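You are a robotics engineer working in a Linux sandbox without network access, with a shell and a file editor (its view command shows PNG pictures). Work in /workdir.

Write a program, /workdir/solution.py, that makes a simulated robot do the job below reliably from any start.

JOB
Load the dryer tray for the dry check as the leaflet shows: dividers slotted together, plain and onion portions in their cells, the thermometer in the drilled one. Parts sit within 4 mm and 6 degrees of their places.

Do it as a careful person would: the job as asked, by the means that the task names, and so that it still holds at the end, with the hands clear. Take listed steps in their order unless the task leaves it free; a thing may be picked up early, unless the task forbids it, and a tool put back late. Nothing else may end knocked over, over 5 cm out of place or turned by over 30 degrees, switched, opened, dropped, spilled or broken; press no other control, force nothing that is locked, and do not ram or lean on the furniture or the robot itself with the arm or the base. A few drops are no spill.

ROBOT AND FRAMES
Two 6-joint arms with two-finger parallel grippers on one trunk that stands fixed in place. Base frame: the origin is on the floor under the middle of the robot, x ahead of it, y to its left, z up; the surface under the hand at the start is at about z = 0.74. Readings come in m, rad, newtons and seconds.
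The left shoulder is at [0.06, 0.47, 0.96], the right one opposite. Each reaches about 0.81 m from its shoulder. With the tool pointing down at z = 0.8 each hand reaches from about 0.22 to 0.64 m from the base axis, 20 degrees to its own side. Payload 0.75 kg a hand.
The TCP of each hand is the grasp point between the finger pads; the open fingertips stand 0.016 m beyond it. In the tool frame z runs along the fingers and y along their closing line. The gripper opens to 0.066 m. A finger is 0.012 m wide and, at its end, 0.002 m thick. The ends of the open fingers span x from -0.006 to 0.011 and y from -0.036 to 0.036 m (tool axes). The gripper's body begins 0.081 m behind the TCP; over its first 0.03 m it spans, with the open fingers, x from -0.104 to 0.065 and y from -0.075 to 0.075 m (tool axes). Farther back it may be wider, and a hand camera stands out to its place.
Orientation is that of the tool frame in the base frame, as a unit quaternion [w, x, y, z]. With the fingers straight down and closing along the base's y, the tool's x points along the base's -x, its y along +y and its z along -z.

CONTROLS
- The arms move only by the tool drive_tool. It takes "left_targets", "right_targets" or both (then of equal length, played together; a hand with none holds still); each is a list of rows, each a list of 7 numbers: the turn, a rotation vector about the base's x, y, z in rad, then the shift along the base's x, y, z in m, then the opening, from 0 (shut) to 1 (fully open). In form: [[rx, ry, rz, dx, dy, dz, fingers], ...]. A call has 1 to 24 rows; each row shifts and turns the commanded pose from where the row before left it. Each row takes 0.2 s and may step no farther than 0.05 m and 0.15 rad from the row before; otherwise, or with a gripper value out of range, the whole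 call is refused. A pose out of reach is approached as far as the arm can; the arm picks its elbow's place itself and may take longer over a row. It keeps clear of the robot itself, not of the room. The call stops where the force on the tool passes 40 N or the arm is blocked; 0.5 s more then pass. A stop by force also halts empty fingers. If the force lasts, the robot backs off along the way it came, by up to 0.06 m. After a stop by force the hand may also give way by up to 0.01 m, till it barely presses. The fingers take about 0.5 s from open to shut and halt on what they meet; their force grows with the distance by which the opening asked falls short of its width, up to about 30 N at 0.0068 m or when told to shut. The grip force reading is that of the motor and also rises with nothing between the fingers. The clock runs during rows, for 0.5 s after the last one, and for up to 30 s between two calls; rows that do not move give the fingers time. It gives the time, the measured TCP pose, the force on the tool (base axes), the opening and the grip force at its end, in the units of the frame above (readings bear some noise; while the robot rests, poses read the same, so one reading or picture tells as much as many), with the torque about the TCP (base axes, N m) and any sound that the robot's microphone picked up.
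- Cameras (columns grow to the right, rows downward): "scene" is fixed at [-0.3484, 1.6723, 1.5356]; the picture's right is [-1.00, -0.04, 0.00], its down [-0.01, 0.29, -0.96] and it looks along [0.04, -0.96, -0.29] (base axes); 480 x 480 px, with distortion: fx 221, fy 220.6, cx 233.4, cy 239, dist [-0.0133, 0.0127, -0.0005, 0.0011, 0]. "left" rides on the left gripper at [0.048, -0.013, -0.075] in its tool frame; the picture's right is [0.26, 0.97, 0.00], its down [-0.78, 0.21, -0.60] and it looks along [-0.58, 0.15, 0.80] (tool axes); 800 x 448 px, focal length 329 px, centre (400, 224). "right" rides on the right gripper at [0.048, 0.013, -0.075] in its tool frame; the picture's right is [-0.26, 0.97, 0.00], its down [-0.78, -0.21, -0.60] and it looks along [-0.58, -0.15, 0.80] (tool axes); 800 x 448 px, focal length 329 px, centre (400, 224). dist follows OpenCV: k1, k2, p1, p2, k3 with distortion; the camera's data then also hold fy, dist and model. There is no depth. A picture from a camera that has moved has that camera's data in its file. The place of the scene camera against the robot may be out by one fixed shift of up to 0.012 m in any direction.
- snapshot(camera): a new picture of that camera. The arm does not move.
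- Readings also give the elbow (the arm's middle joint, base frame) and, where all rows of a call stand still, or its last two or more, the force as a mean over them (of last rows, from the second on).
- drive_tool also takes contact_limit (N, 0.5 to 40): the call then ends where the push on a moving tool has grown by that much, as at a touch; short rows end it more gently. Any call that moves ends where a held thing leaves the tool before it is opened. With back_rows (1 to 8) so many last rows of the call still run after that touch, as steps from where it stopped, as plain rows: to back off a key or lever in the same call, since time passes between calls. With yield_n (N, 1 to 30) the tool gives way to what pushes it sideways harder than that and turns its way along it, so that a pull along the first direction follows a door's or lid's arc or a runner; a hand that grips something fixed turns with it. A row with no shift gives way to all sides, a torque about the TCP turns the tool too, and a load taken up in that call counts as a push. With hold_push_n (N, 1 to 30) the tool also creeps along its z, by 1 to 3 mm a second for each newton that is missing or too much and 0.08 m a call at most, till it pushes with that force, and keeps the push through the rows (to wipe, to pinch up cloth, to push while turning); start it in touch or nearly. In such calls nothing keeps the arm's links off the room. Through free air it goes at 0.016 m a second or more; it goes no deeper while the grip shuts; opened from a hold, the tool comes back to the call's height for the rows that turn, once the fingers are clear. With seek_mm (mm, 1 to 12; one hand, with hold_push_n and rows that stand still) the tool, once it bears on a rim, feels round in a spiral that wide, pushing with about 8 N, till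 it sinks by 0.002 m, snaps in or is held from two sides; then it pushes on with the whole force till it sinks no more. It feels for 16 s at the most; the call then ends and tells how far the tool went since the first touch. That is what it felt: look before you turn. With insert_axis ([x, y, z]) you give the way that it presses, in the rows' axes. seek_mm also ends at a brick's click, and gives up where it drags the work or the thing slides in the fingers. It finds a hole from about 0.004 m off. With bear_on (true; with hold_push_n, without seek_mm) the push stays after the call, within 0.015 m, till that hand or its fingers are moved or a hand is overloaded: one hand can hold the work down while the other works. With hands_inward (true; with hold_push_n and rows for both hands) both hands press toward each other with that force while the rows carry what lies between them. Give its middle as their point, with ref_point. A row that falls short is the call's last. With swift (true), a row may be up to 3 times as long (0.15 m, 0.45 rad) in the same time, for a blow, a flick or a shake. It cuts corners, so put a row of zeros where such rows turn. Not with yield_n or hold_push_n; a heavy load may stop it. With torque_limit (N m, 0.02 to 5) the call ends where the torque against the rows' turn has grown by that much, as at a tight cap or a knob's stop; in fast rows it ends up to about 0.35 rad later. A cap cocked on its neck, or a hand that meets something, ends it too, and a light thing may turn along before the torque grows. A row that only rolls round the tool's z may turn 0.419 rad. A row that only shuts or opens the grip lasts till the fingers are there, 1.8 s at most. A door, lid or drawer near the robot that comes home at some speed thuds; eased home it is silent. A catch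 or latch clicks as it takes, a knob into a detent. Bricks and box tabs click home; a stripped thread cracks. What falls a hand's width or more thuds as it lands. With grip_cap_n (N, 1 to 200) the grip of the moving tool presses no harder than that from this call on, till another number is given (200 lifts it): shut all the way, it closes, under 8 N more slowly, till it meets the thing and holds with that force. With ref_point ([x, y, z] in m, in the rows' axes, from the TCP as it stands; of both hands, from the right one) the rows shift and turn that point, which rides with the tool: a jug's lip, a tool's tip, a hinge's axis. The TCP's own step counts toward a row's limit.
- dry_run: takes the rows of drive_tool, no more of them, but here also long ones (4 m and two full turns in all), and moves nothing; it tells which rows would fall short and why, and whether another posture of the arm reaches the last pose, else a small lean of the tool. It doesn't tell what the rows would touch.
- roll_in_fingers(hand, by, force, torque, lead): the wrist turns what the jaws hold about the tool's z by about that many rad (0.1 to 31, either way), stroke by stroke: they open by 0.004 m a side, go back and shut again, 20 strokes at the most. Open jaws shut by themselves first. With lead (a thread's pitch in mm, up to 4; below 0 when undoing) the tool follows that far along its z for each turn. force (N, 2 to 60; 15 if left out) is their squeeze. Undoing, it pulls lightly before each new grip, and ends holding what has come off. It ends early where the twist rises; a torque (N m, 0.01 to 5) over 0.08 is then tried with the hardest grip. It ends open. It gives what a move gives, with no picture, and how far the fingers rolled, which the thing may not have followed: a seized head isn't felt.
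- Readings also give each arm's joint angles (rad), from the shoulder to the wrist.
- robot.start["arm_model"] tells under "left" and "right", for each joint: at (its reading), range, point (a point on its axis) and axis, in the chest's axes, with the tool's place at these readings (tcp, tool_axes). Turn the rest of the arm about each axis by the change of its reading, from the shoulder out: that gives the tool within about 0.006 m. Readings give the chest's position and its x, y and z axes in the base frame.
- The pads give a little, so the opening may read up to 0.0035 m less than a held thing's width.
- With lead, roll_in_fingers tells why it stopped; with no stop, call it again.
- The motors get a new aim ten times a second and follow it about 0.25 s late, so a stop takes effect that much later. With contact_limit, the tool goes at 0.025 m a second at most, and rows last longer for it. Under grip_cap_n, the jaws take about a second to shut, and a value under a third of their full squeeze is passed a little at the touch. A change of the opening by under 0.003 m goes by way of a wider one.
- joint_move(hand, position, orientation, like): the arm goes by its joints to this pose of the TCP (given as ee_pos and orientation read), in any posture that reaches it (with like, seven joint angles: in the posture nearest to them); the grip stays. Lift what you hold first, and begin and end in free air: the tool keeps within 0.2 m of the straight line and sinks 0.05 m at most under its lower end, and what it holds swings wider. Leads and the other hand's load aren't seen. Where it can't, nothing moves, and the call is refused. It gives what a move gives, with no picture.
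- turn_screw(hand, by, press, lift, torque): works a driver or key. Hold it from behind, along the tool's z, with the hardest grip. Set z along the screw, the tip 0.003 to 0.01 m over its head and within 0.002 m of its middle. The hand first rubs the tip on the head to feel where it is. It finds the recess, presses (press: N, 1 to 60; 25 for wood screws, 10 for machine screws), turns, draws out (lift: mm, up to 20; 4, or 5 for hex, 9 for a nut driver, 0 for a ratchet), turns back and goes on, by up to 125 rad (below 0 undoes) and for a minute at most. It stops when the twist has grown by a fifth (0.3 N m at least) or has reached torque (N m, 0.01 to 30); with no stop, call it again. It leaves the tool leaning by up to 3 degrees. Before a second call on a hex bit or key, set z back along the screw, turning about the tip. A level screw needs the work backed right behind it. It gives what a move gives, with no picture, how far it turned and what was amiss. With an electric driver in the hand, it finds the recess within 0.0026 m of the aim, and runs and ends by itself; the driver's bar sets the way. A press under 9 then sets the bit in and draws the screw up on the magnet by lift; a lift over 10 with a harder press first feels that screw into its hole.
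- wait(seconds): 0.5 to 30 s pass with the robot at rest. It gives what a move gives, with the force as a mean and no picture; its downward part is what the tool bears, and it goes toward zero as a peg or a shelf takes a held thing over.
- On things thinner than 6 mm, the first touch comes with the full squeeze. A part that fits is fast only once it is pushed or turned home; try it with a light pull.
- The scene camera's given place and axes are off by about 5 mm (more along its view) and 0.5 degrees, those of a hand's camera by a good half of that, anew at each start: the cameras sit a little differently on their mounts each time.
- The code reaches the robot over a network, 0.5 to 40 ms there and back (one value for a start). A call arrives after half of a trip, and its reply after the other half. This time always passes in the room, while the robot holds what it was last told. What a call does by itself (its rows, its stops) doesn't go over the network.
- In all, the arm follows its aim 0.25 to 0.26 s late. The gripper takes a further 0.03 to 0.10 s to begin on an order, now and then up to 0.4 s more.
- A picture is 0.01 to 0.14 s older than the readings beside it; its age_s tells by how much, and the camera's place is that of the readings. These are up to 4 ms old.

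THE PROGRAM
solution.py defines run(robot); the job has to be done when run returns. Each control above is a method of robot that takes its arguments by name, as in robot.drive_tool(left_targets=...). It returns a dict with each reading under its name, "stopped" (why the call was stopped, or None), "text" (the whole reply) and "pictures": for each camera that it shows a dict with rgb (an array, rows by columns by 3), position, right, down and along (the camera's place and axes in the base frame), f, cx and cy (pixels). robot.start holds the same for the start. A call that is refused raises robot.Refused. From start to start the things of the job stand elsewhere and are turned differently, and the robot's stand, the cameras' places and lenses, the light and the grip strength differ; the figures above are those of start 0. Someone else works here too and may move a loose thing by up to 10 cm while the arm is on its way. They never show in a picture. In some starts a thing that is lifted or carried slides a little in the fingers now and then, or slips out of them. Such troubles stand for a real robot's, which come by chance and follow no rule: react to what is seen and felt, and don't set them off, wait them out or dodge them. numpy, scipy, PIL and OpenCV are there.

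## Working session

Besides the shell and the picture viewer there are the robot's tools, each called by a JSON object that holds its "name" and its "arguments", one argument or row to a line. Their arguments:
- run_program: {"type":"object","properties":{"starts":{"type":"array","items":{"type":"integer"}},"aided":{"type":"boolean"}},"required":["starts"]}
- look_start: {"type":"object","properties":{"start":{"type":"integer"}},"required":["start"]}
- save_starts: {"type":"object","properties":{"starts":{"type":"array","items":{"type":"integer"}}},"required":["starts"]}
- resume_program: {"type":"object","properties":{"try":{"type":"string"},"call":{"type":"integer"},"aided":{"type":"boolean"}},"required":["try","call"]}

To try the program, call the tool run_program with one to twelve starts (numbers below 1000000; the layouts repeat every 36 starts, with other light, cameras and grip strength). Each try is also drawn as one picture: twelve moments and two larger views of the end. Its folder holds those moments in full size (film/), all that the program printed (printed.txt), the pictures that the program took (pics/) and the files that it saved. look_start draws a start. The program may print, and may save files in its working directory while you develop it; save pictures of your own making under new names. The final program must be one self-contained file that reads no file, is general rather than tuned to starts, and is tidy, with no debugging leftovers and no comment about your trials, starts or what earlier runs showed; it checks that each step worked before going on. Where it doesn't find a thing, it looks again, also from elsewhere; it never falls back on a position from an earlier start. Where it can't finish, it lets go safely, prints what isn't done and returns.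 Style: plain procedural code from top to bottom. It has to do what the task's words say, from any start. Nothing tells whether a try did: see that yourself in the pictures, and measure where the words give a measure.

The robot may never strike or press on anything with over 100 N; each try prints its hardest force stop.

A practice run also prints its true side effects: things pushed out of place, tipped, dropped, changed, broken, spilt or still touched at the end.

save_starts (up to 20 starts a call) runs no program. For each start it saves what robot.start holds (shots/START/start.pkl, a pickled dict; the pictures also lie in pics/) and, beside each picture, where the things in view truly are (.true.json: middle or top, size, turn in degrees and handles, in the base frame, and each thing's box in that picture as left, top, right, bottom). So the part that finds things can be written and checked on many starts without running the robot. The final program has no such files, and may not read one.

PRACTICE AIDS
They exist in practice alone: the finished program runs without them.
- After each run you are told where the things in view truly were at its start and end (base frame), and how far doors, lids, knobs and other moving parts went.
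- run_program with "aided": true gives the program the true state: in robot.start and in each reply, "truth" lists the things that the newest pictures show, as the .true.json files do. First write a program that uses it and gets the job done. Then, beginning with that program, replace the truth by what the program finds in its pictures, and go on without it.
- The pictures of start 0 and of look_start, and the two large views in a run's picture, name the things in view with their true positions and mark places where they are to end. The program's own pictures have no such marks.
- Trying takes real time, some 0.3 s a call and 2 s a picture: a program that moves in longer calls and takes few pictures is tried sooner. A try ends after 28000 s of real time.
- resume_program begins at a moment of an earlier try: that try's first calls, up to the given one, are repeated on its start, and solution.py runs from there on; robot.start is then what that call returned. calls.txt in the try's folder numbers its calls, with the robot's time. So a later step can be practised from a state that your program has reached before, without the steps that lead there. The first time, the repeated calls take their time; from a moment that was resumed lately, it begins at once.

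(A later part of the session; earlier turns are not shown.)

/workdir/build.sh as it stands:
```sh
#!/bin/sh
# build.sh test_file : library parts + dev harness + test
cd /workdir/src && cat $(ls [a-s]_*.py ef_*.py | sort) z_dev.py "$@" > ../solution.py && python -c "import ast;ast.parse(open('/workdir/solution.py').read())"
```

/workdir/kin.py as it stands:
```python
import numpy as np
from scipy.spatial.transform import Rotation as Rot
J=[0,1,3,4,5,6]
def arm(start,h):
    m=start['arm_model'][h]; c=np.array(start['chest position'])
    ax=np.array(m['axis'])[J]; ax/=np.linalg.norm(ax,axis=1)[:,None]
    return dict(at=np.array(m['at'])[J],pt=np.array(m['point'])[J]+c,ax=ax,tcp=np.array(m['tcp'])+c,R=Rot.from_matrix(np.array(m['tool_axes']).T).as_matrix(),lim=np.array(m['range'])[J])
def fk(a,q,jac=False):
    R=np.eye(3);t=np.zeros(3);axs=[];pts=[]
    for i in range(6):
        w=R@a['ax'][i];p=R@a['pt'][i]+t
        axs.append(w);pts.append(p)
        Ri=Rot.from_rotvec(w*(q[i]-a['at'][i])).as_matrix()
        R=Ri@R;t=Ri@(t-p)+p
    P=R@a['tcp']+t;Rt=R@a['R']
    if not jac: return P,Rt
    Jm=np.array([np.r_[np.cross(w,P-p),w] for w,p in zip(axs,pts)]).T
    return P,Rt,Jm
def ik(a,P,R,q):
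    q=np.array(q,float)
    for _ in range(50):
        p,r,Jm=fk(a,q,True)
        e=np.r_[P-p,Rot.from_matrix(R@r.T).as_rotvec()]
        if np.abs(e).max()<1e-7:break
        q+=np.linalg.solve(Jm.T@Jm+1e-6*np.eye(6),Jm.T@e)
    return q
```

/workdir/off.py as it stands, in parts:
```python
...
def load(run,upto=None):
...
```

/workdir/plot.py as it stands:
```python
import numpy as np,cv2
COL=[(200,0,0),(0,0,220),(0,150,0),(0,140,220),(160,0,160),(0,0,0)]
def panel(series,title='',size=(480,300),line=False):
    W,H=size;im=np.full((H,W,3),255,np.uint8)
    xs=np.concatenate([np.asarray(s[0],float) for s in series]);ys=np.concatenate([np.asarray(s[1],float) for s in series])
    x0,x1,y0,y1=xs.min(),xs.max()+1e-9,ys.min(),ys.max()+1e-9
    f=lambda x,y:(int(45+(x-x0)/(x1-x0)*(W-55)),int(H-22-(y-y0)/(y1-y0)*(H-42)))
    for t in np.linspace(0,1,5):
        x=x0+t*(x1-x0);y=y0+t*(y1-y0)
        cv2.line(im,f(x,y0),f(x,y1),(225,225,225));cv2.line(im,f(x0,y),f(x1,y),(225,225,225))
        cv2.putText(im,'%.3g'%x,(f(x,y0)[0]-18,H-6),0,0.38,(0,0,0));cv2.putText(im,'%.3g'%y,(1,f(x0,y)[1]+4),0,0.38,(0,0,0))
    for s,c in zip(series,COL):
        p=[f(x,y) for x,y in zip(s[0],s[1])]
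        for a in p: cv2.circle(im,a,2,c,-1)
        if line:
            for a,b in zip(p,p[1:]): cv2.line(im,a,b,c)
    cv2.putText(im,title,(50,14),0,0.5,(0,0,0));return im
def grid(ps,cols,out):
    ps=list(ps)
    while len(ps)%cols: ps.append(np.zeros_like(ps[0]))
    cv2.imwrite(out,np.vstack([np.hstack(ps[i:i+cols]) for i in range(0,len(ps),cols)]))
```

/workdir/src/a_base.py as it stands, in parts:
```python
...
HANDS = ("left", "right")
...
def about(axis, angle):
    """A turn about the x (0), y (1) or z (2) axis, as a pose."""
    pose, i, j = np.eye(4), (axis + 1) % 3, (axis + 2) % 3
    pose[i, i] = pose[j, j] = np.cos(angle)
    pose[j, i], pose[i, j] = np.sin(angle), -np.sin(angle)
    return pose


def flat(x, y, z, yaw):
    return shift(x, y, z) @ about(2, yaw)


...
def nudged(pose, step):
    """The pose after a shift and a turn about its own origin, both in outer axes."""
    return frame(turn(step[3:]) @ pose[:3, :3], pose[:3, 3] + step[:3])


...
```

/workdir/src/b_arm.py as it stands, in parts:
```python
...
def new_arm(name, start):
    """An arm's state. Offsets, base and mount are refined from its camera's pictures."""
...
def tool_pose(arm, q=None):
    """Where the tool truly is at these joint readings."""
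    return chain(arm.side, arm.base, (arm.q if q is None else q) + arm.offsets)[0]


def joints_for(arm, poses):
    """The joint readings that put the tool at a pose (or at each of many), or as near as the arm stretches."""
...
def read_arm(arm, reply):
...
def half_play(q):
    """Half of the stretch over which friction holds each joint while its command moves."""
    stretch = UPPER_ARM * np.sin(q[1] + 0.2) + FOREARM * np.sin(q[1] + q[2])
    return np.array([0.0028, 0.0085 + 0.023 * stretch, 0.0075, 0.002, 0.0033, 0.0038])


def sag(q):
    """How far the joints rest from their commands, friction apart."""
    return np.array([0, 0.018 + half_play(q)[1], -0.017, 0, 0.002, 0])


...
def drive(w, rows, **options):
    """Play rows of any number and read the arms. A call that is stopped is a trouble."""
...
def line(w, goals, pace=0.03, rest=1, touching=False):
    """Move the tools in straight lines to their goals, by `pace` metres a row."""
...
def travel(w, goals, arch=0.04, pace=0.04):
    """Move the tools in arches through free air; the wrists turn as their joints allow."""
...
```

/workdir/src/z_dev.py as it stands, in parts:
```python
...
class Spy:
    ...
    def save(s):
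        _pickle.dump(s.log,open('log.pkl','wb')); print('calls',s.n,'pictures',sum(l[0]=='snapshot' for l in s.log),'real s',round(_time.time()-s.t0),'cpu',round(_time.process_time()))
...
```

View /workdir/v/m.png

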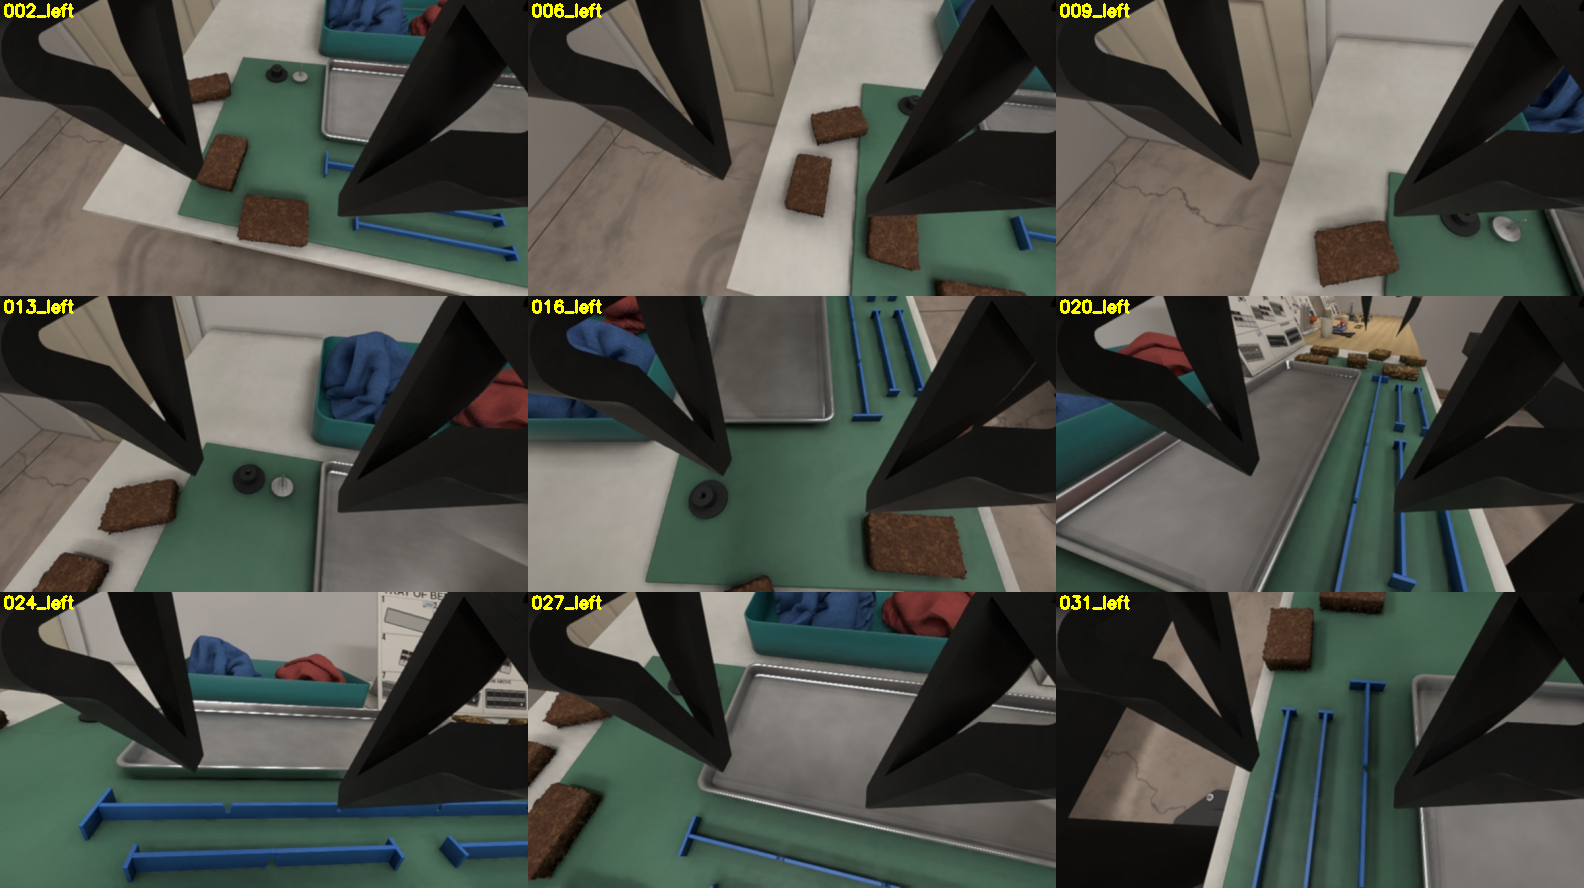

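```bash
cd /workdir && cat fr1.py fr4.py | head -70; cat > j1.py <<'E'
from off import *
np.set_printoptions(precision=1,suppress=True,linewidth=200)
run=sys.argv[1]
L=pickle.load(open(glob.glob(f'runs/{run}*')[0]+'/log.pkl','rb'));st=L[0][2]
for h in sys.argv[2:]:
    a=S.new_arm(h,st);cmd=S.tool_pose(a);lastq=a.q.copy();lastc=a.q.copy()
    for i,(name,kw,r) in enumerate(L):
        if name!='drive_tool' : continue
        S.read_arm(a,r)
        if h+'_targets' not in kw: continue
        for row in kw[h+'_targets']: cmd=S.nudged(cmd,np.r_[row[3:6],row[:3]])
        c=S.joints_for(a,cmd)
        if i>30: print(i,len(kw[h+'_targets']),'dc',(c-lastc)*1000,'dq',(a.q-lastq)*1000,'c-q',(c-a.q+S.sag(a.q))/S.half_play(a.q), 'hp %.0f'%(S.half_play(a.q)[1]*1000))
        lastq=a.q.copy();lastc=c
E
export OMP_NUM_THREADS=1 OPENBLAS_NUM_THREADS=1; python j1.py 011_start1 left
```

```text
from kin import *
from plot import *
import pickle,sys
L=pickle.load(open(sys.argv[1]+'/log.pkl','rb'));h=sys.argv[2]
a=arm(L[0]['r'],h);rows=[];qp=a['at']
for e in L:
    if e['kind'] not in('go','wait') or e['h']!=h: continue
    r=e['r'];q=np.array(r[h+'_joint angles'])[J];qc=ik(a,e['p'],e['R'],q)
    P,R,Jm=fk(a,q,True);tau=Jm.T@np.r_[r[h+'_force'],r[h+'_ft_torque']]
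    rows.append(np.r_[q,q-qc,tau,q-qp,e['tag'][:2]=='ax']);qp=q
A=np.array(rows);ax=A[:,-1]>0
ps=[]
for j in range(6):
    ps.append(panel([(A[m,12+j],A[m,6+j]*1000) for m in(ax,~ax) if m.any()],'j%d e(mrad) vs tau'%j))
for j in range(6):
    ps.append(panel([(A[m,j],A[m,12+j]) for m in(A[:,18+j]>0.004,A[:,18+j]<-0.004,abs(A[:,18+j])<=0.004) if m.any()],'j%d tau vs q (blue +, red -)'%j))
grid(ps,3,'v/p.png')
from kin import *
from plot import *
import pickle,sys
np.set_printoptions(precision=1,suppress=True,linewidth=200)
expm=lambda w:Rot.from_rotvec(w).as_matrix()
def chain(a,q):
    R=np.eye(3);t=np.zeros(3);axs=[];pts=[]
    for i in range(6):
        w=R@a['ax'][i];p=R@a['pt'][i]+t
        axs.append(w);pts.append(p)
        Ri=expm(w*(q[i]-a['at'][i]));R=Ri@R;t=Ri@(t-p)+p
    return np.array(axs),np.array(pts),R@a['tcp']+t,R@a['R']
def grav(axs,pts,P,Rt):
    coms=[(1,0.8,pts[1]*.3+pts[2]*.7),(2,0.35,pts[2]*.65+pts[4]*.35),(3,0.4,pts[2]*.2+pts[4]*.8),(4,0.12,P-Rt[:,2]*0.15),(5,0.55,P-Rt[:,2]*0.1+Rt[:,0]*0.01)]
    return np.array([sum(m*axs[j]@np.cross(c-pts[j],[0,0,-9.81]) for l,m,c in coms if l>=j) for j in range(6)])
ps=[]
for run,h in(('005_start5','left'),('007_start3','left'),('007_start3','right')):
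    L=pickle.load(open('runs/'+run+'/log.pkl','rb'))
    a=arm(L[0]['r'],h);rows=[];qp=a['at'];pp=None
    for e in L:
        if e['kind'] not in('go',) or e['h']!=h: continue
        r=e['r'];q=np.array(r[h+'_joint angles'])[J]
        axs,pts,P,R=chain(a,q);qc=ik(a,e['p'],e['R'],q)
        F=np.array(r[h+'_force']);Tq=np.array(r[h+'_ft_torque'])
        tau=np.r_[[axs[j]@np.cross(pts[4]-pts[j],F) for j in range(3)],axs[3:]@Tq]
        dq=np.zeros(6)
        if pp is not None:
            w=Rot.from_matrix(e['R']@pp[1].T).as_rotvec();dq=qc-ik(a,e['p']-0.1*(e['p']-pp[0]),expm(-0.1*w)@e['R'],qc)
        pp=(e['p'],e['R'])
        if e['tag']=='rand' and abs(qc-q).max()<0.2: rows.append(np.r_[grav(axs,pts,P,R),tau,dq,q-qc])
    A=np.array(rows)
    for j in(1,2,3,4):
        ps.append(panel([(A[m,j],A[m,6+j]) for m in(A[:,12+j]>0.01,A[:,12+j]<-0.01,abs(A[:,12+j])<=0.01) if m.any()],run+h+' j%d tau vs grav'%j,(400,260)))
    pe=[panel([(A[m,6+j],1000*A[m,18+j]) for m in(A[:,12+j]>0.01,A[:,12+j]<-0.01,abs(A[:,12+j])<=0.01) if m.any()],run+h+' j%d e vs tau'%j,(400,260)) for j in(1,2,3,4)]
grid(ps+pe,4,'v/p.png')
31 24 dc [   -4.    262.7   -32.    274.8  -223.8 -2505.6] dq [  -20.9   230.8   -40.6   300.   -182.1 -2529. ] c-q [  2.6   2.5   0.1  -9.  -11.7   4. ] hp 18
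32 1 dc [0. 0. 0. 0. 0. 0.] dq [-1.   0.7  1.1  2.  -1.1 -2. ] c-q [  2.9   2.5  -0.1 -10.  -11.4   4.5] hp 18
35 5 dc [  56.4  130.8  -50.3   -1.6 -105.2   49.6] dq [  50.5  136.5  -41.2    0.1 -101.7   44. ] c-q [  5.    2.1  -1.3 -10.8 -12.5   6. ] hp 19
36 4 dc [  3.8  25.4  28.3   5.  -43.3 -14.3] dq [  5.2  21.2  18.4   6.8 -45.5  -9. ] c-q [  4.5   2.4   0.  -11.7 -11.8   4.6] hp 19
37 4 dc [  1.1  37.5 -20.    0.8 -30.9   0.4] dq [  0.8  34.3   0.4   0.2 -37.5  -7. ] c-q [  4.6   2.5  -2.7 -11.5  -9.8   6.6] hp 19
38 2 dc [  1.5  16.9  -1.8   2.4 -12.4   7.3] dq [ 0.4 16.7 -1.1  0.8 -9.3  3. ] c-q [  5.1   2.6  -2.8 -10.7 -10.7   7.7] hp 19
39 1 dc [0. 0. 0. 0. 0. 0.] dq [-0.1  1.1 -0.4  2.  -5.3 -3. ] c-q [  5.1   2.5  -2.7 -11.7  -9.1   8.5] hp 19
40 6 dc [   0.1 -153.9  -12.3  -14.1  135.1   13.7] dq [   1.3 -110.8  -17.7  -13.6  132.2   24. ] c-q [  4.6   0.2  -2.  -11.9  -8.2   5.8] hp 19
41 7 dc [-147.   480.6 -860.5   -4.3  420.6 -123.6] dq [-137.   446.3 -857.8   -9.4  419.  -104. ] c-q [ 1.1  1.9 -2.4 -9.4 -7.7  0.6] hp 22
42 6 dc [ -1.6  26.5  35.7  -0.1 -55.8  -4.1] dq [ -3.1  34.9   8.3   1.9 -39.6 -11. ] c-q [  1.6   1.5   1.3 -10.4 -12.6   2.4] hp 22
45 4 dc [  9.2  17.9   0.7   7.1 -18.8  13.6] dq [  3.1  19.8  -1.8   5.1 -10.7  11. ] c-q [  3.8   1.4   1.6  -9.4 -15.1   3.1] hp 22
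46 2 dc [ -0.1   4.8   7.2  -5.  -19.6 -13.8] dq [ -0.    6.3   0.   -3.  -17.6  -9. ] c-q [  3.7   1.3   2.6 -10.4 -15.7   1.8] hp 22
47 4 dc [  0.1   9.9   8.1   5.8 -14.1   9.4] dq [  1.2   2.4  26.9   1.7 -32.8   3. ] c-q [  3.3   1.7   0.1  -8.3 -10.    3.5] hp 22
48 2 dc [ -0.1  12.9 -12.8   1.2  -8.6 -10.8] dq [ 0.7 15.8 -7.6 -1.8 -0.5  0. ] c-q [  3.1   1.6  -0.6  -6.9 -12.5   0.7] hp 22
49 2 dc [ -6.8  12.7  -0.5   3.1 -11.8  -3.8] dq [ -2.7   4.8  -3.6   2.4 -11.5  -7. ] c-q [  1.6   1.9  -0.2  -6.5 -12.6   1.5] hp 22
50 4 dc [ 0.   6.5 17.4 -5.8  0.9  0.2] dq [ -0.2  -7.2  15.7  -0.  -16.2   0. ] c-q [ 1.7  2.6  0.  -9.4 -7.4  1.5] hp 22
51 1 dc [  0.  -20.9   1.8  -0.3 -16.9   0.3] dq [ 0.  -1.8  3.1  0.  -3.   0. ] c-q [  1.7   1.7  -0.1  -9.6 -11.6   1.6] hp 22
52 1 dc [0. 0. 0. 0. 0. 0.] dq [-0.3 -0.7  5.6 -0.1 -9.1  0. ] c-q [ 1.8  1.7 -0.9 -9.5 -8.9  1.6] hp 22
53 4 dc [  -5.2 -110.2   25.4   -0.9   54.4   -1.4] dq [ -3.5 -65.5  21.3  -2.2  52.   -5. ] c-q [ 1.1 -0.4 -0.3 -8.9 -8.1  2.6] hp 21
54 5 dc [ -41.8 -109.1   37.     6.4   67.8  -30.9] dq [-38.8 -97.5   5.4   3.1  79.1 -23. ] c-q [  0.1  -0.9   3.9  -7.2 -11.6   0.5] hp 21
57 24 dc [ 162.6 -171.8  169.9 -110.4  127.5 2687.2] dq [ 165.2 -205.8  228.6 -136.3   79.5 2686. ] c-q [-0.9  0.6 -3.9  5.7  3.   0.8] hp 20
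58 8 dc [  44.    44.1  129.8  -21.3 -120.5  703. ] dq [  47.4    2.5  123.5  -28.9 -101.9  721. ] c-q [-2.1  2.7 -3.1  9.4 -2.7 -3.9] hp 20
61 5 dc [ -39.4   28.7  124.6   -3.9 -169.4  -34. ] dq [ -34.9   33.   113.    -4.4 -157.8  -31. ] c-q [-3.7  2.5 -1.5  9.7 -6.2 -4.7] hp 20
62 5 dc [ -1.3  18.4  25.5  -2.2 -49.2  15.9] dq [ -1.4  18.6  28.4  -2.8 -52.   12. ] c-q [-3.7  2.5 -1.9  9.9 -5.3 -3.7] hp 20
63 4 dc [ -2.   25.1   5.7  -1.  -30.7 -10. ] dq [ -1.7  23.9   9.2  -3.9 -38.8  -3. ] c-q [-3.8  2.6 -2.4 11.4 -2.9 -5.5] hp 20
64 4 dc [ -1.   11.2   0.9   5.9 -13.4   9.2] dq [ -0.5  13.3   2.4  -0.2 -16.2   5. ] c-q [-4.   2.5 -2.6 14.4 -2.  -4.4] hp 20
65 1 dc [0. 0. 0. 0. 0. 0.] dq [-1.5  0.9 -1.1  5.2  0.3  0. ] c-q [-3.4  2.4 -2.5 11.8 -2.1 -4.4] hp 20
66 10 dc [  72.6 -169.1  265.2   -6.1 -140.4   69.9] dq [  66.8 -134.1  263.9  -12.1 -137.    78. ] c-q [-1.4  0.6 -2.3 14.8 -3.1 -6.6] hp 19
67 2 dc [  1.7   0.  -17.7  12.1  19.  -10.6] dq [-0.3 -1.2 -2.7 10.9 12.  -5. ] c-q [-0.6  0.7 -4.3 15.4 -1.  -8. ] hp 19
68 1 dc [0. 0. 0. 0. 0. 0.] dq [ 3.4 -0.3 -6.6  7.1  8.6 -7. ] c-q [-1.8  0.7 -3.4 11.9 -3.6 -6.2] hp 19
69 4 dc [  4.3 -67.9 -16.8   3.2  84.7  -0.9] dq [  4.9 -64.  -13.2   1.   78.9   0. ] c-q [-2.   0.5 -3.9 13.  -1.9 -6.4] hp 19
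70 6 dc [  39.4  -45.7 -118.7    8.6  163.2   36.7] dq [  40.5  -43.7 -131.6    6.2  174.5   32. ] c-q [-2.4  0.4 -2.2 14.2 -5.3 -5.2] hp 19
73 24 dc [   74.3  -220.4   275.3    73.8  -117.2 -2659.4] dq [   56.1  -226.5   268.7   122.   -116.4 -2695. ] c-q [ 4.1  0.7 -1.3 -9.9 -5.6  4.2] hp 18
74 6 dc [  15.    75.7  101.7   20.1 -168.4 -465.4] dq [  12.7   43.1   96.2   25.9 -156.5 -475. ] c-q [  4.9   2.6  -0.6 -12.8  -9.2   6.7] hp 18
76 5 dc [  41.8  137.7  -63.3    3.4 -103.7   51.3] dq [  40.8  134.7  -43.9    0.3 -107.8   45. ] c-q [  5.2   2.7  -3.2 -11.2  -7.9   8.3] hp 18
77 5 dc [  4.3  37.5  15.4  10.1 -37.3 -14.9] dq [  4.5  36.9   0.3  15.8 -35.1 -12. ] c-q [  5.2   2.7  -1.1 -14.1  -8.6   7.6] hp 18
78 3 dc [  2.1  37.3  -0.6  -7.4 -37.3  10.9] dq [  1.7  33.3   5.4  -4.1 -40.5  -2. ] c-q [  5.3   3.   -1.9 -15.7  -7.6  11. ] hp 18
79 2 dc [  1.2  18.3 -20.5   7.2 -11.4   2.6] dq [  0.7  20.8 -10.8   7.2  -6.8   9. ] c-q [  5.5   2.8  -3.2 -15.7  -9.    9.3] hp 18
80 1 dc [0. 0. 0. 0. 0. 0.] dq [ 0.1  0.3 -0.2 -0.3 -7.2  2. ] c-q [  5.4   2.8  -3.2 -15.6  -6.9   8.8] hp 18
81 6 dc [   0.1 -159.   -19.8  -13.7  148.7   19.4] dq [   2.3 -117.6  -23.6  -18.9  146.8   24. ] c-q [  4.7   0.5  -2.7 -13.   -6.3   7.5] hp 18
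82 17 dc [-194.9  350.8 -607.8 -131.5  306.5 1459. ] dq [-182.   305.5 -578.6 -152.4  265.4 1477. ] c-q [ 0.   2.8 -6.6 -2.6  6.1  2.8] hp 20
83 6 dc [ -4.4  24.8  41.   11.6 -63.3  -8.5] dq [ -3.1  23.8  24.9   7.3 -56.    2. ] c-q [-0.4  2.8 -4.4 -0.4  3.9  0. ] hp 20
85 4 dc [ -0.   19.7  17.6 -17.6 -47.7  13.7] dq [ -3.3  22.2  13.9 -10.1 -39.8   8. ] c-q [ 0.7  2.7 -3.9 -4.2  1.6  1.6] hp 20
86 2 dc [  8.5   6.1   6.2  -4.3 -19.    0.1] dq [  1.6   0.1  12.7   0.2 -24.3   0. ] c-q [ 3.2  3.  -4.8 -6.5  3.2  1.6] hp 20
87 4 dc [  1.4  18.7 -20.4  -5.2  -8.5   0. ] dq [  5.2  15.5  -9.2 -13.3  -5.9  -3. ] c-q [ 1.8  3.2 -6.3 -2.5  2.4  2.4] hp 20
88 4 dc [ -9.2  17.8  15.2   3.1 -18.6   5.3] dq [ -2.    9.4   3.1   0.  -20.7   3. ] c-q [-0.8  3.6 -4.7 -0.9  3.   3. ] hp 20
89 4 dc [-1.7  9.6  3.4 -0.5 -8.2  3.1] dq [-2.   0.3  0.4  4.  -6.8  2. ] c-q [-0.7  4.  -4.3 -3.2  2.6  3.3] hp 20
90 4 dc [-0.  -4.9  4.1  1.4 -0.2  0. ] dq [-0.   0.4 -0.4 -0.  -3.4  0. ] c-q [-0.7  3.8 -3.7 -2.5  3.6  3.3] hp 20
91 1 dc [ -0.  -12.3  -3.1  -0.   -0.6   0. ] dq [-0.6 -0.1 -0.2  0.4 -0.2  0. ] c-q [-0.5  3.2 -4.1 -2.7  3.5  3.3] hp 20
92 1 dc [0. 0. 0. 0. 0. 0.] dq [-3.5  8.1  0.6 -0.1  0.1  0. ] c-q [ 0.8  2.8 -4.1 -2.6  3.4  3.3] hp 20
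93 4 dc [  10.  -114.7   16.3    1.6   60.3   -8.9] dq [  5.3 -61.4   6.5   1.5  62.8  -2. ] c-q [ 2.5  0.2 -2.8 -2.5  2.7  1.5] hp 20
94 6 dc [  29.2 -150.6   94.9    0.1   51.    35.2] dq [  31.7 -159.2   96.3    0.2   49.3   32. ] c-q [ 1.5  0.6 -3.  -2.6  3.2  2.3] hp 20
96 18 dc [  -15.6  -198.9   464.3   269.3  -237.8 -1763.9] dq [  -25.   -246.6   448.1   279.4  -185.4 -1773. ] c-q [  4.9   3.2  -0.9  -7.6 -12.7   4.7] hp 18
98 6 dc [  72.2  156.   -81.8  -10.3 -100.3   63.6] dq [  68.9  160.7  -63.9    6.6 -106.3   47. ] c-q [  6.1   2.9  -3.3 -16.1 -10.9   9.1] hp 18
99 4 dc [  4.5  29.   17.6  -3.3 -34.7   1.9] dq [  9.1  26.1   8.4  -4.9 -38.4   5. ] c-q [  4.4   3.   -2.  -15.3  -9.8   8.3] hp 18
100 4 dc [ -0.1  39.  -25.2  12.8 -28.4 -15.8] dq [  3.5  37.8  -8.7  12.1 -34.8 -14. ] c-q [  3.1   3.1  -4.2 -15.   -7.8   7.8] hp 18
101 2 dc [ -6.9  16.3  -3.6  -0.8 -11.5   6.7] dq [-2.6  4.8 -5.2  5.1 -2.3  3. ] c-q [  1.6   3.7  -4.  -17.9 -10.6   8.8] hp 18
```

```bash
cd /workdir && cat > j1.py <<'E'
from off import *
np.set_printoptions(precision=1,suppress=True,linewidth=200)
run=sys.argv[1]
L=pickle.load(open(glob.glob(f'runs/{run}*')[0]+'/log.pkl','rb'));st=L[0][2]
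for h in sys.argv[2:]:
    a=S.new_arm(h,st);cmd=S.tool_pose(a);lastq=a.q.copy();lastc=a.q.copy();lt=a.torques
    for i,(name,kw,r) in enumerate(L):
        if name!='drive_tool' : continue
        S.read_arm(a,r)
        if h+'_targets' not in kw: continue
        for row in kw[h+'_targets']: cmd=S.nudged(cmd,np.r_[row[3:6],row[:3]])
        c=S.joints_for(a,cmd)
        if i>72 or 33<i<42: print(i,'dq',(a.q-lastq)*1000,'d(c-q)',(c-lastc-a.q+lastq)*1000,'dtau',-(a.torques-lt)/S.STIFFNESS*1000,'tau',-a.torques/S.STIFFNESS*1000)
        lastq=a.q.copy();lastc=c;lt=a.torques
E
export OMP_NUM_THREADS=1 OPENBLAS_NUM_THREADS=1; python j1.py 011_start1 left; python - <<'E'
import cv2,numpy as np,glob
f=sorted(glob.glob('/workdir/runs/011_start1/mark*'))
ims=[cv2.imread(x) for x in f]
print(f[-8:])
cv2.imwrite('/workdir/v/m.png',np.vstack([np.hstack([ims[0],ims[2]]),np.hstack([ims[-3],ims[-2]])]))
E
```

```text
35 dq [  50.5  136.5  -41.2    0.1 -101.7   44. ] d(c-q) [ 5.8 -5.7 -9.1 -1.7 -3.5  5.6] dtau [ 25.1   0.8 -16.1   3.9  -1.3   8.1] tau [10.6 17.1 -8.8  6.8 -4.6  9.6]
36 dq [  5.2  21.2  18.4   6.8 -45.5  -9. ] d(c-q) [-1.4  4.2  9.9 -1.8  2.2 -5.3] dtau [-11.3   1.8  17.8  -1.7   0.3  -4.8] tau [-0.7 18.9  8.9  5.1 -4.2  4.8]
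37 dq [  0.8  34.3   0.4   0.2 -37.5  -7. ] d(c-q) [  0.3   3.2 -20.4   0.5   6.5   7.4] dtau [  7.9  -1.4 -14.2  -6.4  -0.2  -7.5] tau [ 7.2 17.5 -5.3 -1.3 -4.4 -2.7]
38 dq [ 0.4 16.7 -1.1  0.8 -9.3  3. ] d(c-q) [ 1.1  0.3 -0.7  1.6 -3.1  4.3] dtau [ 1.   3.6 -1.8  7.4  0.1 11.8] tau [ 8.2 21.  -7.1  6.1 -4.3  9.1]
39 dq [-0.1  1.1 -0.4  2.  -5.3 -3. ] d(c-q) [ 0.1 -1.1  0.4 -2.   5.3  3. ] dtau [-3.5 -8.1  5.9 -2.8 -0.4 -7.4] tau [ 4.7 12.9 -1.2  3.3 -4.7  1.7]
40 dq [   1.3 -110.8  -17.7  -13.6  132.2   24. ] d(c-q) [ -1.2 -43.1   5.4  -0.5   2.9 -10.3] dtau [ 10.1 -41.4  -9.7 -12.7  10.1  -3.3] tau [ 14.8 -28.5 -10.9  -9.4   5.4  -1.6]
41 dq [-137.   446.3 -857.8   -9.4  419.  -104. ] d(c-q) [-10.1  34.3  -2.7   5.    1.6 -19.6] dtau [-17.6  45.8   7.1   5.8  -3.6   0.5] tau [-2.8 17.3 -3.8 -3.6  1.8 -1.1]
73 dq [   56.1  -226.5   268.7   122.   -116.4 -2695. ] d(c-q) [ 18.2   6.1   6.6 -48.2  -0.8  35.6] dtau [ 2.8  3.7 19.1  0.1 -7.3 -3.1] tau [  2.5 -21.5   9.2   4.4  -4.4   2.4]
74 dq [  12.7   43.1   96.2   25.9 -156.5 -475. ] d(c-q) [  2.2  32.6   5.5  -5.8 -11.9   9.6] dtau [-3.1 39.3 -0.  -0.8 -0.3 -0.4] tau [-0.6 17.8  9.2  3.6 -4.7  2. ]
76 dq [  40.8  134.7  -43.9    0.3 -107.8   45. ] d(c-q) [  1.    3.  -19.4   3.1   4.1   6.3] dtau [ 14.6  -2.3 -17.8   1.9  -0.4   5.8] tau [14.  15.5 -8.6  5.5 -5.   7.8]
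77 dq [  4.5  36.9   0.3  15.8 -35.1 -12. ] d(c-q) [-0.2  0.6 15.2 -5.8 -2.2 -2.9] dtau [-4.5  0.6 15.3 -1.8  0.4 -6.5] tau [ 9.5 16.1  6.6  3.7 -4.7  1.3]
78 dq [  1.7  33.3   5.4  -4.1 -40.5  -2. ] d(c-q) [ 0.4  4.  -6.  -3.3  3.2 12.9] dtau [ 6.1  0.9  2.3 -6.3 -0.3 -3.5] tau [15.6 17.   9.  -2.7 -5.  -2.1]
79 dq [  0.7  20.8 -10.8   7.2  -6.8   9. ] d(c-q) [ 0.5 -2.5 -9.8  0.  -4.7 -6.4] dtau [ -3.1   1.  -16.3   5.8   0.3   5.5] tau [12.5 18.  -7.3  3.1 -4.7  3.4]
80 dq [ 0.1  0.3 -0.2 -0.3 -7.2  2. ] d(c-q) [-0.1 -0.3  0.2  0.3  7.2 -2. ] dtau [-14.5   2.3   9.4  -0.9  -2.3  -9.4] tau [-2.  20.3  2.   2.2 -7.  -6. ]
81 dq [   2.3 -117.6  -23.6  -18.9  146.8   24. ] d(c-q) [ -2.2 -41.4   3.8   5.2   1.8  -4.6] dtau [ 20.5 -49.6 -14.   -5.   11.4   4.5] tau [ 18.5 -29.3 -12.   -2.8   4.4  -1.5]
82 dq [-182.   305.5 -578.6 -152.4  265.4 1477. ] d(c-q) [-13.   45.4 -29.1  20.9  41.  -18. ] dtau [-23.2  46.    2.9  -1.4  -0.3   0.1] tau [-4.7 16.7 -9.1 -4.2  4.1 -1.4]
83 dq [ -3.1  23.8  24.9   7.3 -56.    2. ] d(c-q) [ -1.3   1.   16.2   4.3  -7.2 -10.5] dtau [-2.   1.5 17.2  6.9 -8.8  2.6] tau [-6.8 18.3  8.1  2.7 -4.8  1.2]
85 dq [ -3.3  22.2  13.9 -10.1 -39.8   8. ] d(c-q) [ 3.2 -2.5  3.7 -7.6 -7.9  5.7] dtau [ 4.7  1.9 -0.4 -7.7 -0.1 -4.9] tau [-2.  20.2  7.7 -5.  -4.8 -3.7]
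86 dq [  1.6   0.1  12.7   0.2 -24.3   0. ] d(c-q) [ 6.9  6.  -6.5 -4.5  5.3  0.1] dtau [11.6  7.5  4.5 -4.6 -2.1 -1. ] tau [ 9.5 27.6 12.2 -9.6 -6.9 -4.7]
87 dq [  5.2  15.5  -9.2 -13.3  -5.9  -3. ] d(c-q) [ -3.8   3.2 -11.2   8.   -2.5   3. ] dtau [ -3.2   1.9 -16.2   0.    1.7   5.4] tau [ 6.3 29.5 -3.9 -9.6 -5.2  0.7]
88 dq [ -2.    9.4   3.1   0.  -20.7   3. ] d(c-q) [-7.3  8.4 12.2  3.1  2.1  2.3] dtau [-19.5  27.6  25.3   6.7  -2.2   3. ] tau [-13.2  57.1  21.4  -2.9  -7.4   3.7]
89 dq [-2.   0.3  0.4  4.  -6.8  2. ] d(c-q) [ 0.3  9.3  3.  -4.5 -1.4  1.1] dtau [-8.4 17.7  0.6  5.9  0.   6.3] tau [-21.5  74.8  22.    3.   -7.4  10. ]
90 dq [-0.   0.4 -0.4 -0.  -3.4  0. ] d(c-q) [-0.  -5.2  4.5  1.4  3.2  0. ] dtau [ 1.9 -8.3 -0.1 -8.3  0.9 -7.3] tau [-19.6  66.6  21.9  -5.3  -6.6   2.7]
91 dq [-0.6 -0.1 -0.2  0.4 -0.2  0. ] d(c-q) [  0.6 -12.3  -2.8  -0.5  -0.4   0. ] dtau [  1.3 -25.7 -10.6   5.1   2.8  -1.1] tau [-18.3  40.9  11.3  -0.2  -3.7   1.6]
92 dq [-3.5  8.1  0.6 -0.1  0.1  0. ] d(c-q) [ 3.5 -8.1 -0.6  0.1 -0.1  0. ] dtau [  4.2 -21.   -5.1   1.1   1.9   1.7] tau [-14.1  19.9   6.1   0.8  -1.8   3.4]
93 dq [  5.3 -61.4   6.5   1.5  62.8  -2. ] d(c-q) [  4.6 -53.3   9.8   0.2  -2.6  -6.9] dtau [ 23.9 -54.8  -6.6   3.1   6.3  -1.9] tau [  9.9 -34.8  -0.5   3.9   4.5   1.5]
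94 dq [  31.7 -159.2   96.3    0.2   49.3   32. ] d(c-q) [-2.5  8.7 -1.4 -0.1  1.7  3.2] dtau [ 5.1  2.   3.9 -4.   0.2 -0. ] tau [ 15.  -32.8   3.4  -0.    4.7   1.4]
96 dq [  -25.   -246.6   448.1   279.4  -185.4 -1773. ] d(c-q) [  9.4  47.6  16.2 -10.1 -52.4   9.1] dtau [-21.1  51.8   6.9   3.9  -9.5   2.2] tau [-6.1 19.  10.3  3.9 -4.8  3.6]
98 dq [  68.9  160.7  -63.9    6.6 -106.3   47. ] d(c-q) [  3.2  -4.8 -17.9 -16.9   6.   16.6] dtau [ 18.7   1.2 -15.7  -7.4   0.2  -7.6] tau [12.6 20.2 -5.4 -3.5 -4.7 -4. ]
99 dq [  9.1  26.1   8.4  -4.9 -38.4   5. ] d(c-q) [-4.6  2.9  9.2  1.6  3.7 -3.1] dtau [-21.3  -1.9  14.6   0.2   0.1   0.4] tau [-8.7 18.3  9.2 -3.2 -4.6 -3.7]
100 dq [  3.5  37.8  -8.7  12.1 -34.8 -14. ] d(c-q) [ -3.6   1.2 -16.5   0.6   6.3  -1.8] dtau [  0.7  14.  -15.    1.7  -0.4  -1.5] tau [-8.  32.3 -5.8 -1.5 -4.9 -5.1]
101 dq [-2.6  4.8 -5.2  5.1 -2.3  3. ] d(c-q) [-4.3 11.5  1.6 -5.9 -9.2  3.7] dtau [-12.9  24.9   5.1   0.6   2.3   1. ] tau [-20.9  57.2  -0.7  -0.9  -2.7  -4.2]
['/workdir/runs/011_start1/mark003_0.jpg', '/workdir/runs/011_start1/mark003_1.jpg', '/workdir/runs/011_start1/mark004_0.jpg', '/workdir/runs/011_start1/mark004_1.jpg', '/workdir/runs/011_start1/mark005_0.jpg', '/workdir/runs/011_start1/mark006_0.jpg', '/workdir/runs/011_start1/mark007_0.jpg', '/workdir/runs/011_start1/mark008_0.jpg']
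```

View /workdir/v/m.png

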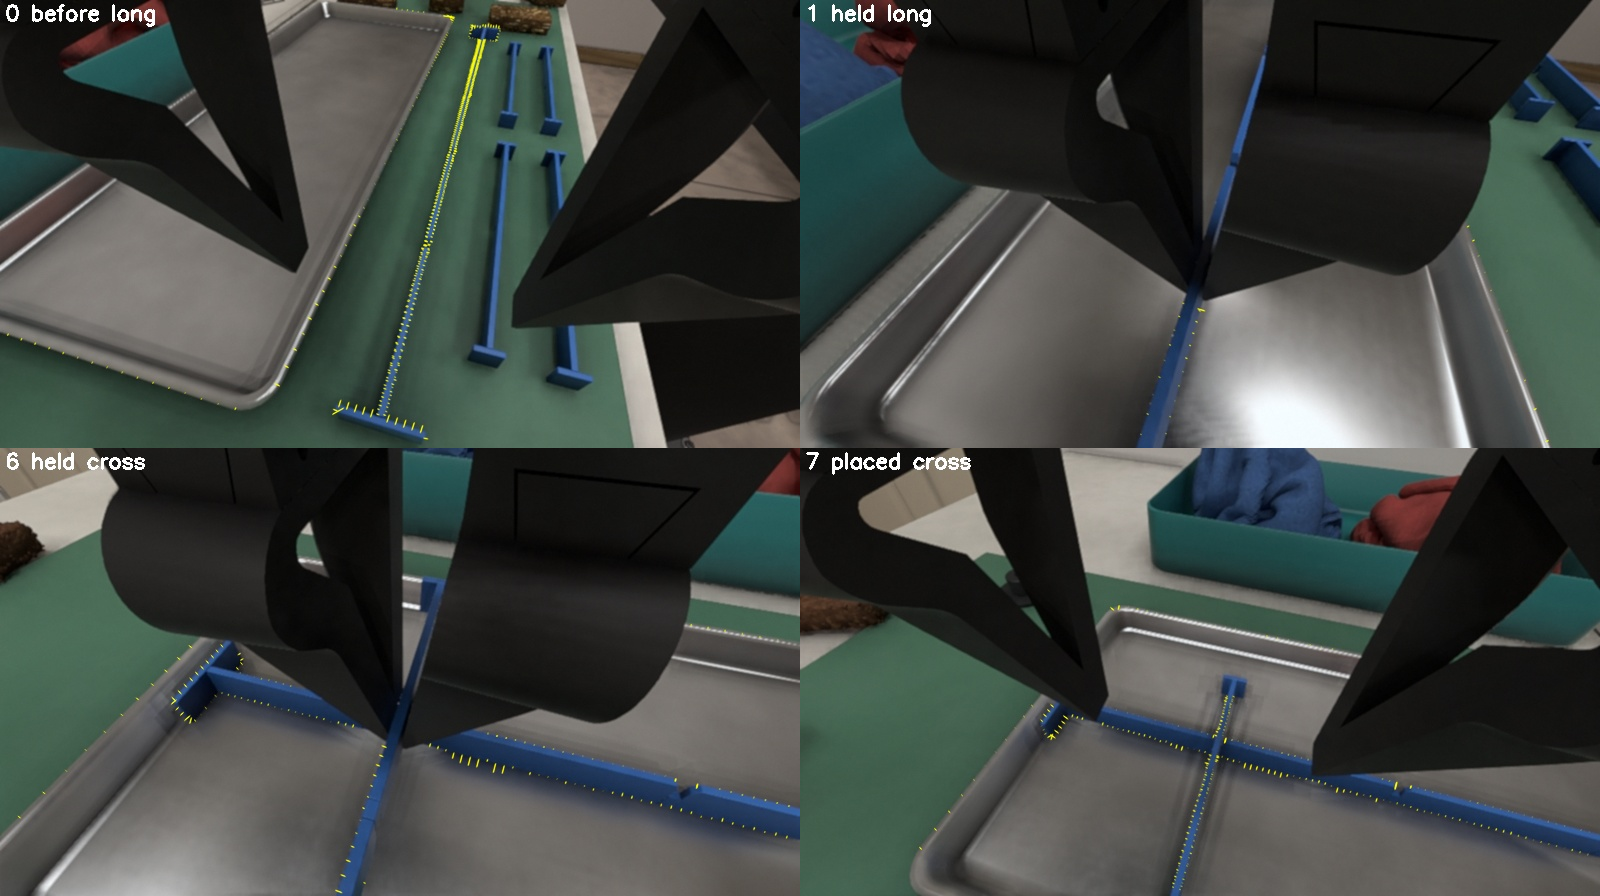

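```bash
cd /workdir && cat > src/t_m3.py <<'E'
def run(robot):
    robot=Spy(robot)
    w=SimpleNamespace(robot=robot,arms={h:new_arm(h,robot.start) for h in HANDS},things=[])
    travel(w,{h:flat(0.52,0.2*a.side,0.9,0)@about(1,np.pi-0.15) for h,a in w.arms.items()},0)
    line(w,{h:flat(0.52,0.2*a.side,0.86,0)@about(1,np.pi-0.15) for h,a in w.arms.items()},0.01)
    def go(v,n,rest=0):
        for i in range(n):
            drive(w,{h:[list(v)+[1.0]]+[[0.0]*6+[1.0]]*rest for h in HANDS})
    go([0,0,0,0,0,0],3)
    go([0,0,0,0,0,-0.001],14)
    go([0,0,0,0.001,0,0],16)
    go([0,0,0,0,0,0],3)
    go([0,0,0,-0.001,0,0],20)
    go([0,0,0,0,0.001,0],14)
    go([0,0,0,0,-0.001,0],14)
    go([0,0,0.004,0,0,0],10)
    go([0,0,-0.004,0,0,0],10)
    robot.save()
E
./build.sh t_m3.py
```

```text
(no output)
```

{"name": "run_program", "arguments": {
  "starts": [1]
}}

```text
start 1: the program ran to its end; ended at 81 s after 106 calls; force stops 0; side effects: none; picture: runs/012_start1/film.png
truly, at the start (base frame, m): dryer tray middle [0.579, 0.02, 0.758], turned -90.0 degrees; long divider middle [0.431, 0.02, 0.756], turned -90.0 degrees; cross divider middle [0.348, 0.135, 0.756], turned -90.0 degrees; cross divider middle [0.348, -0.095, 0.756], turned -90.0 degrees; cross divider middle [0.388, 0.135, 0.756], turned -90.0 degrees; cross divider middle [0.388, -0.095, 0.756], turned -90.0 degrees; plain beef portion middle [0.331, 0.331, 0.759], turned -86.0 degrees; plain beef portion middle [0.406, 0.425, 0.759], turned -3.0 degrees; plain beef portion middle [0.449, 0.54, 0.751], turned -1.0 degrees; plain beef portion middle [0.565, 0.509, 0.755], turned -69.0 degrees; onion beef portion middle [0.386, -0.295, 0.759], turned 3.0 degrees;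 onion beef portion middle [0.345, -0.452, 0.756], turned -74.0 degrees; onion beef portion middle [0.448, -0.507, 0.751], turned -105.0 degrees; onion beef portion middle [0.507, -0.36, 0.759], turned 99.0 degrees; onion beef portion middle [0.626, -0.295, 0.759], turned 3.0 degrees; drilled onion portion middle [0.623, -0.424, 0.759], turned -178.0 degrees
truly, at the end (base frame, m): dryer tray middle [0.579, 0.02, 0.758], turned -90.0 degrees; long divider middle [0.431, 0.02, 0.756], turned -90.0 degrees; cross divider middle [0.348, 0.135, 0.756], turned -90.0 degrees; cross divider middle [0.348, -0.095, 0.756], turned -90.0 degrees; cross divider middle [0.388, 0.135, 0.756], turned -90.0 degrees; cross divider middle [0.388, -0.095, 0.756], turned -90.0 degrees; plain beef portion middle [0.331, 0.331, 0.759], turned -86.0 degrees; plain beef portion middle [0.406, 0.425, 0.759], turned -3.0 degrees; plain beef portion middle [0.449, 0.54, 0.751], turned -1.0 degrees; plain beef portion middle [0.565, 0.509, 0.755], turned -69.0 degrees; onion beef portion middle [0.345, -0.452, 0.756], turned -74.0 degrees; onion beef portion middle [0.448, -0.507, 0.751], turned -105.0 degrees; onion beef portion middle [0.507, -0.36, 0.759], turned 99.0 degrees; onion beef portion middle [0.626, -0.295, 0.759], turned 3.0 degrees; drilled onion portion middle [0.623, -0.424, 0.759], turned -178.0 degrees; button thermometer middle [0.63, 0.33, 0.768], turned -177.0 degrees
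calls 106 pictures 0 real s 67 cpu 1
```

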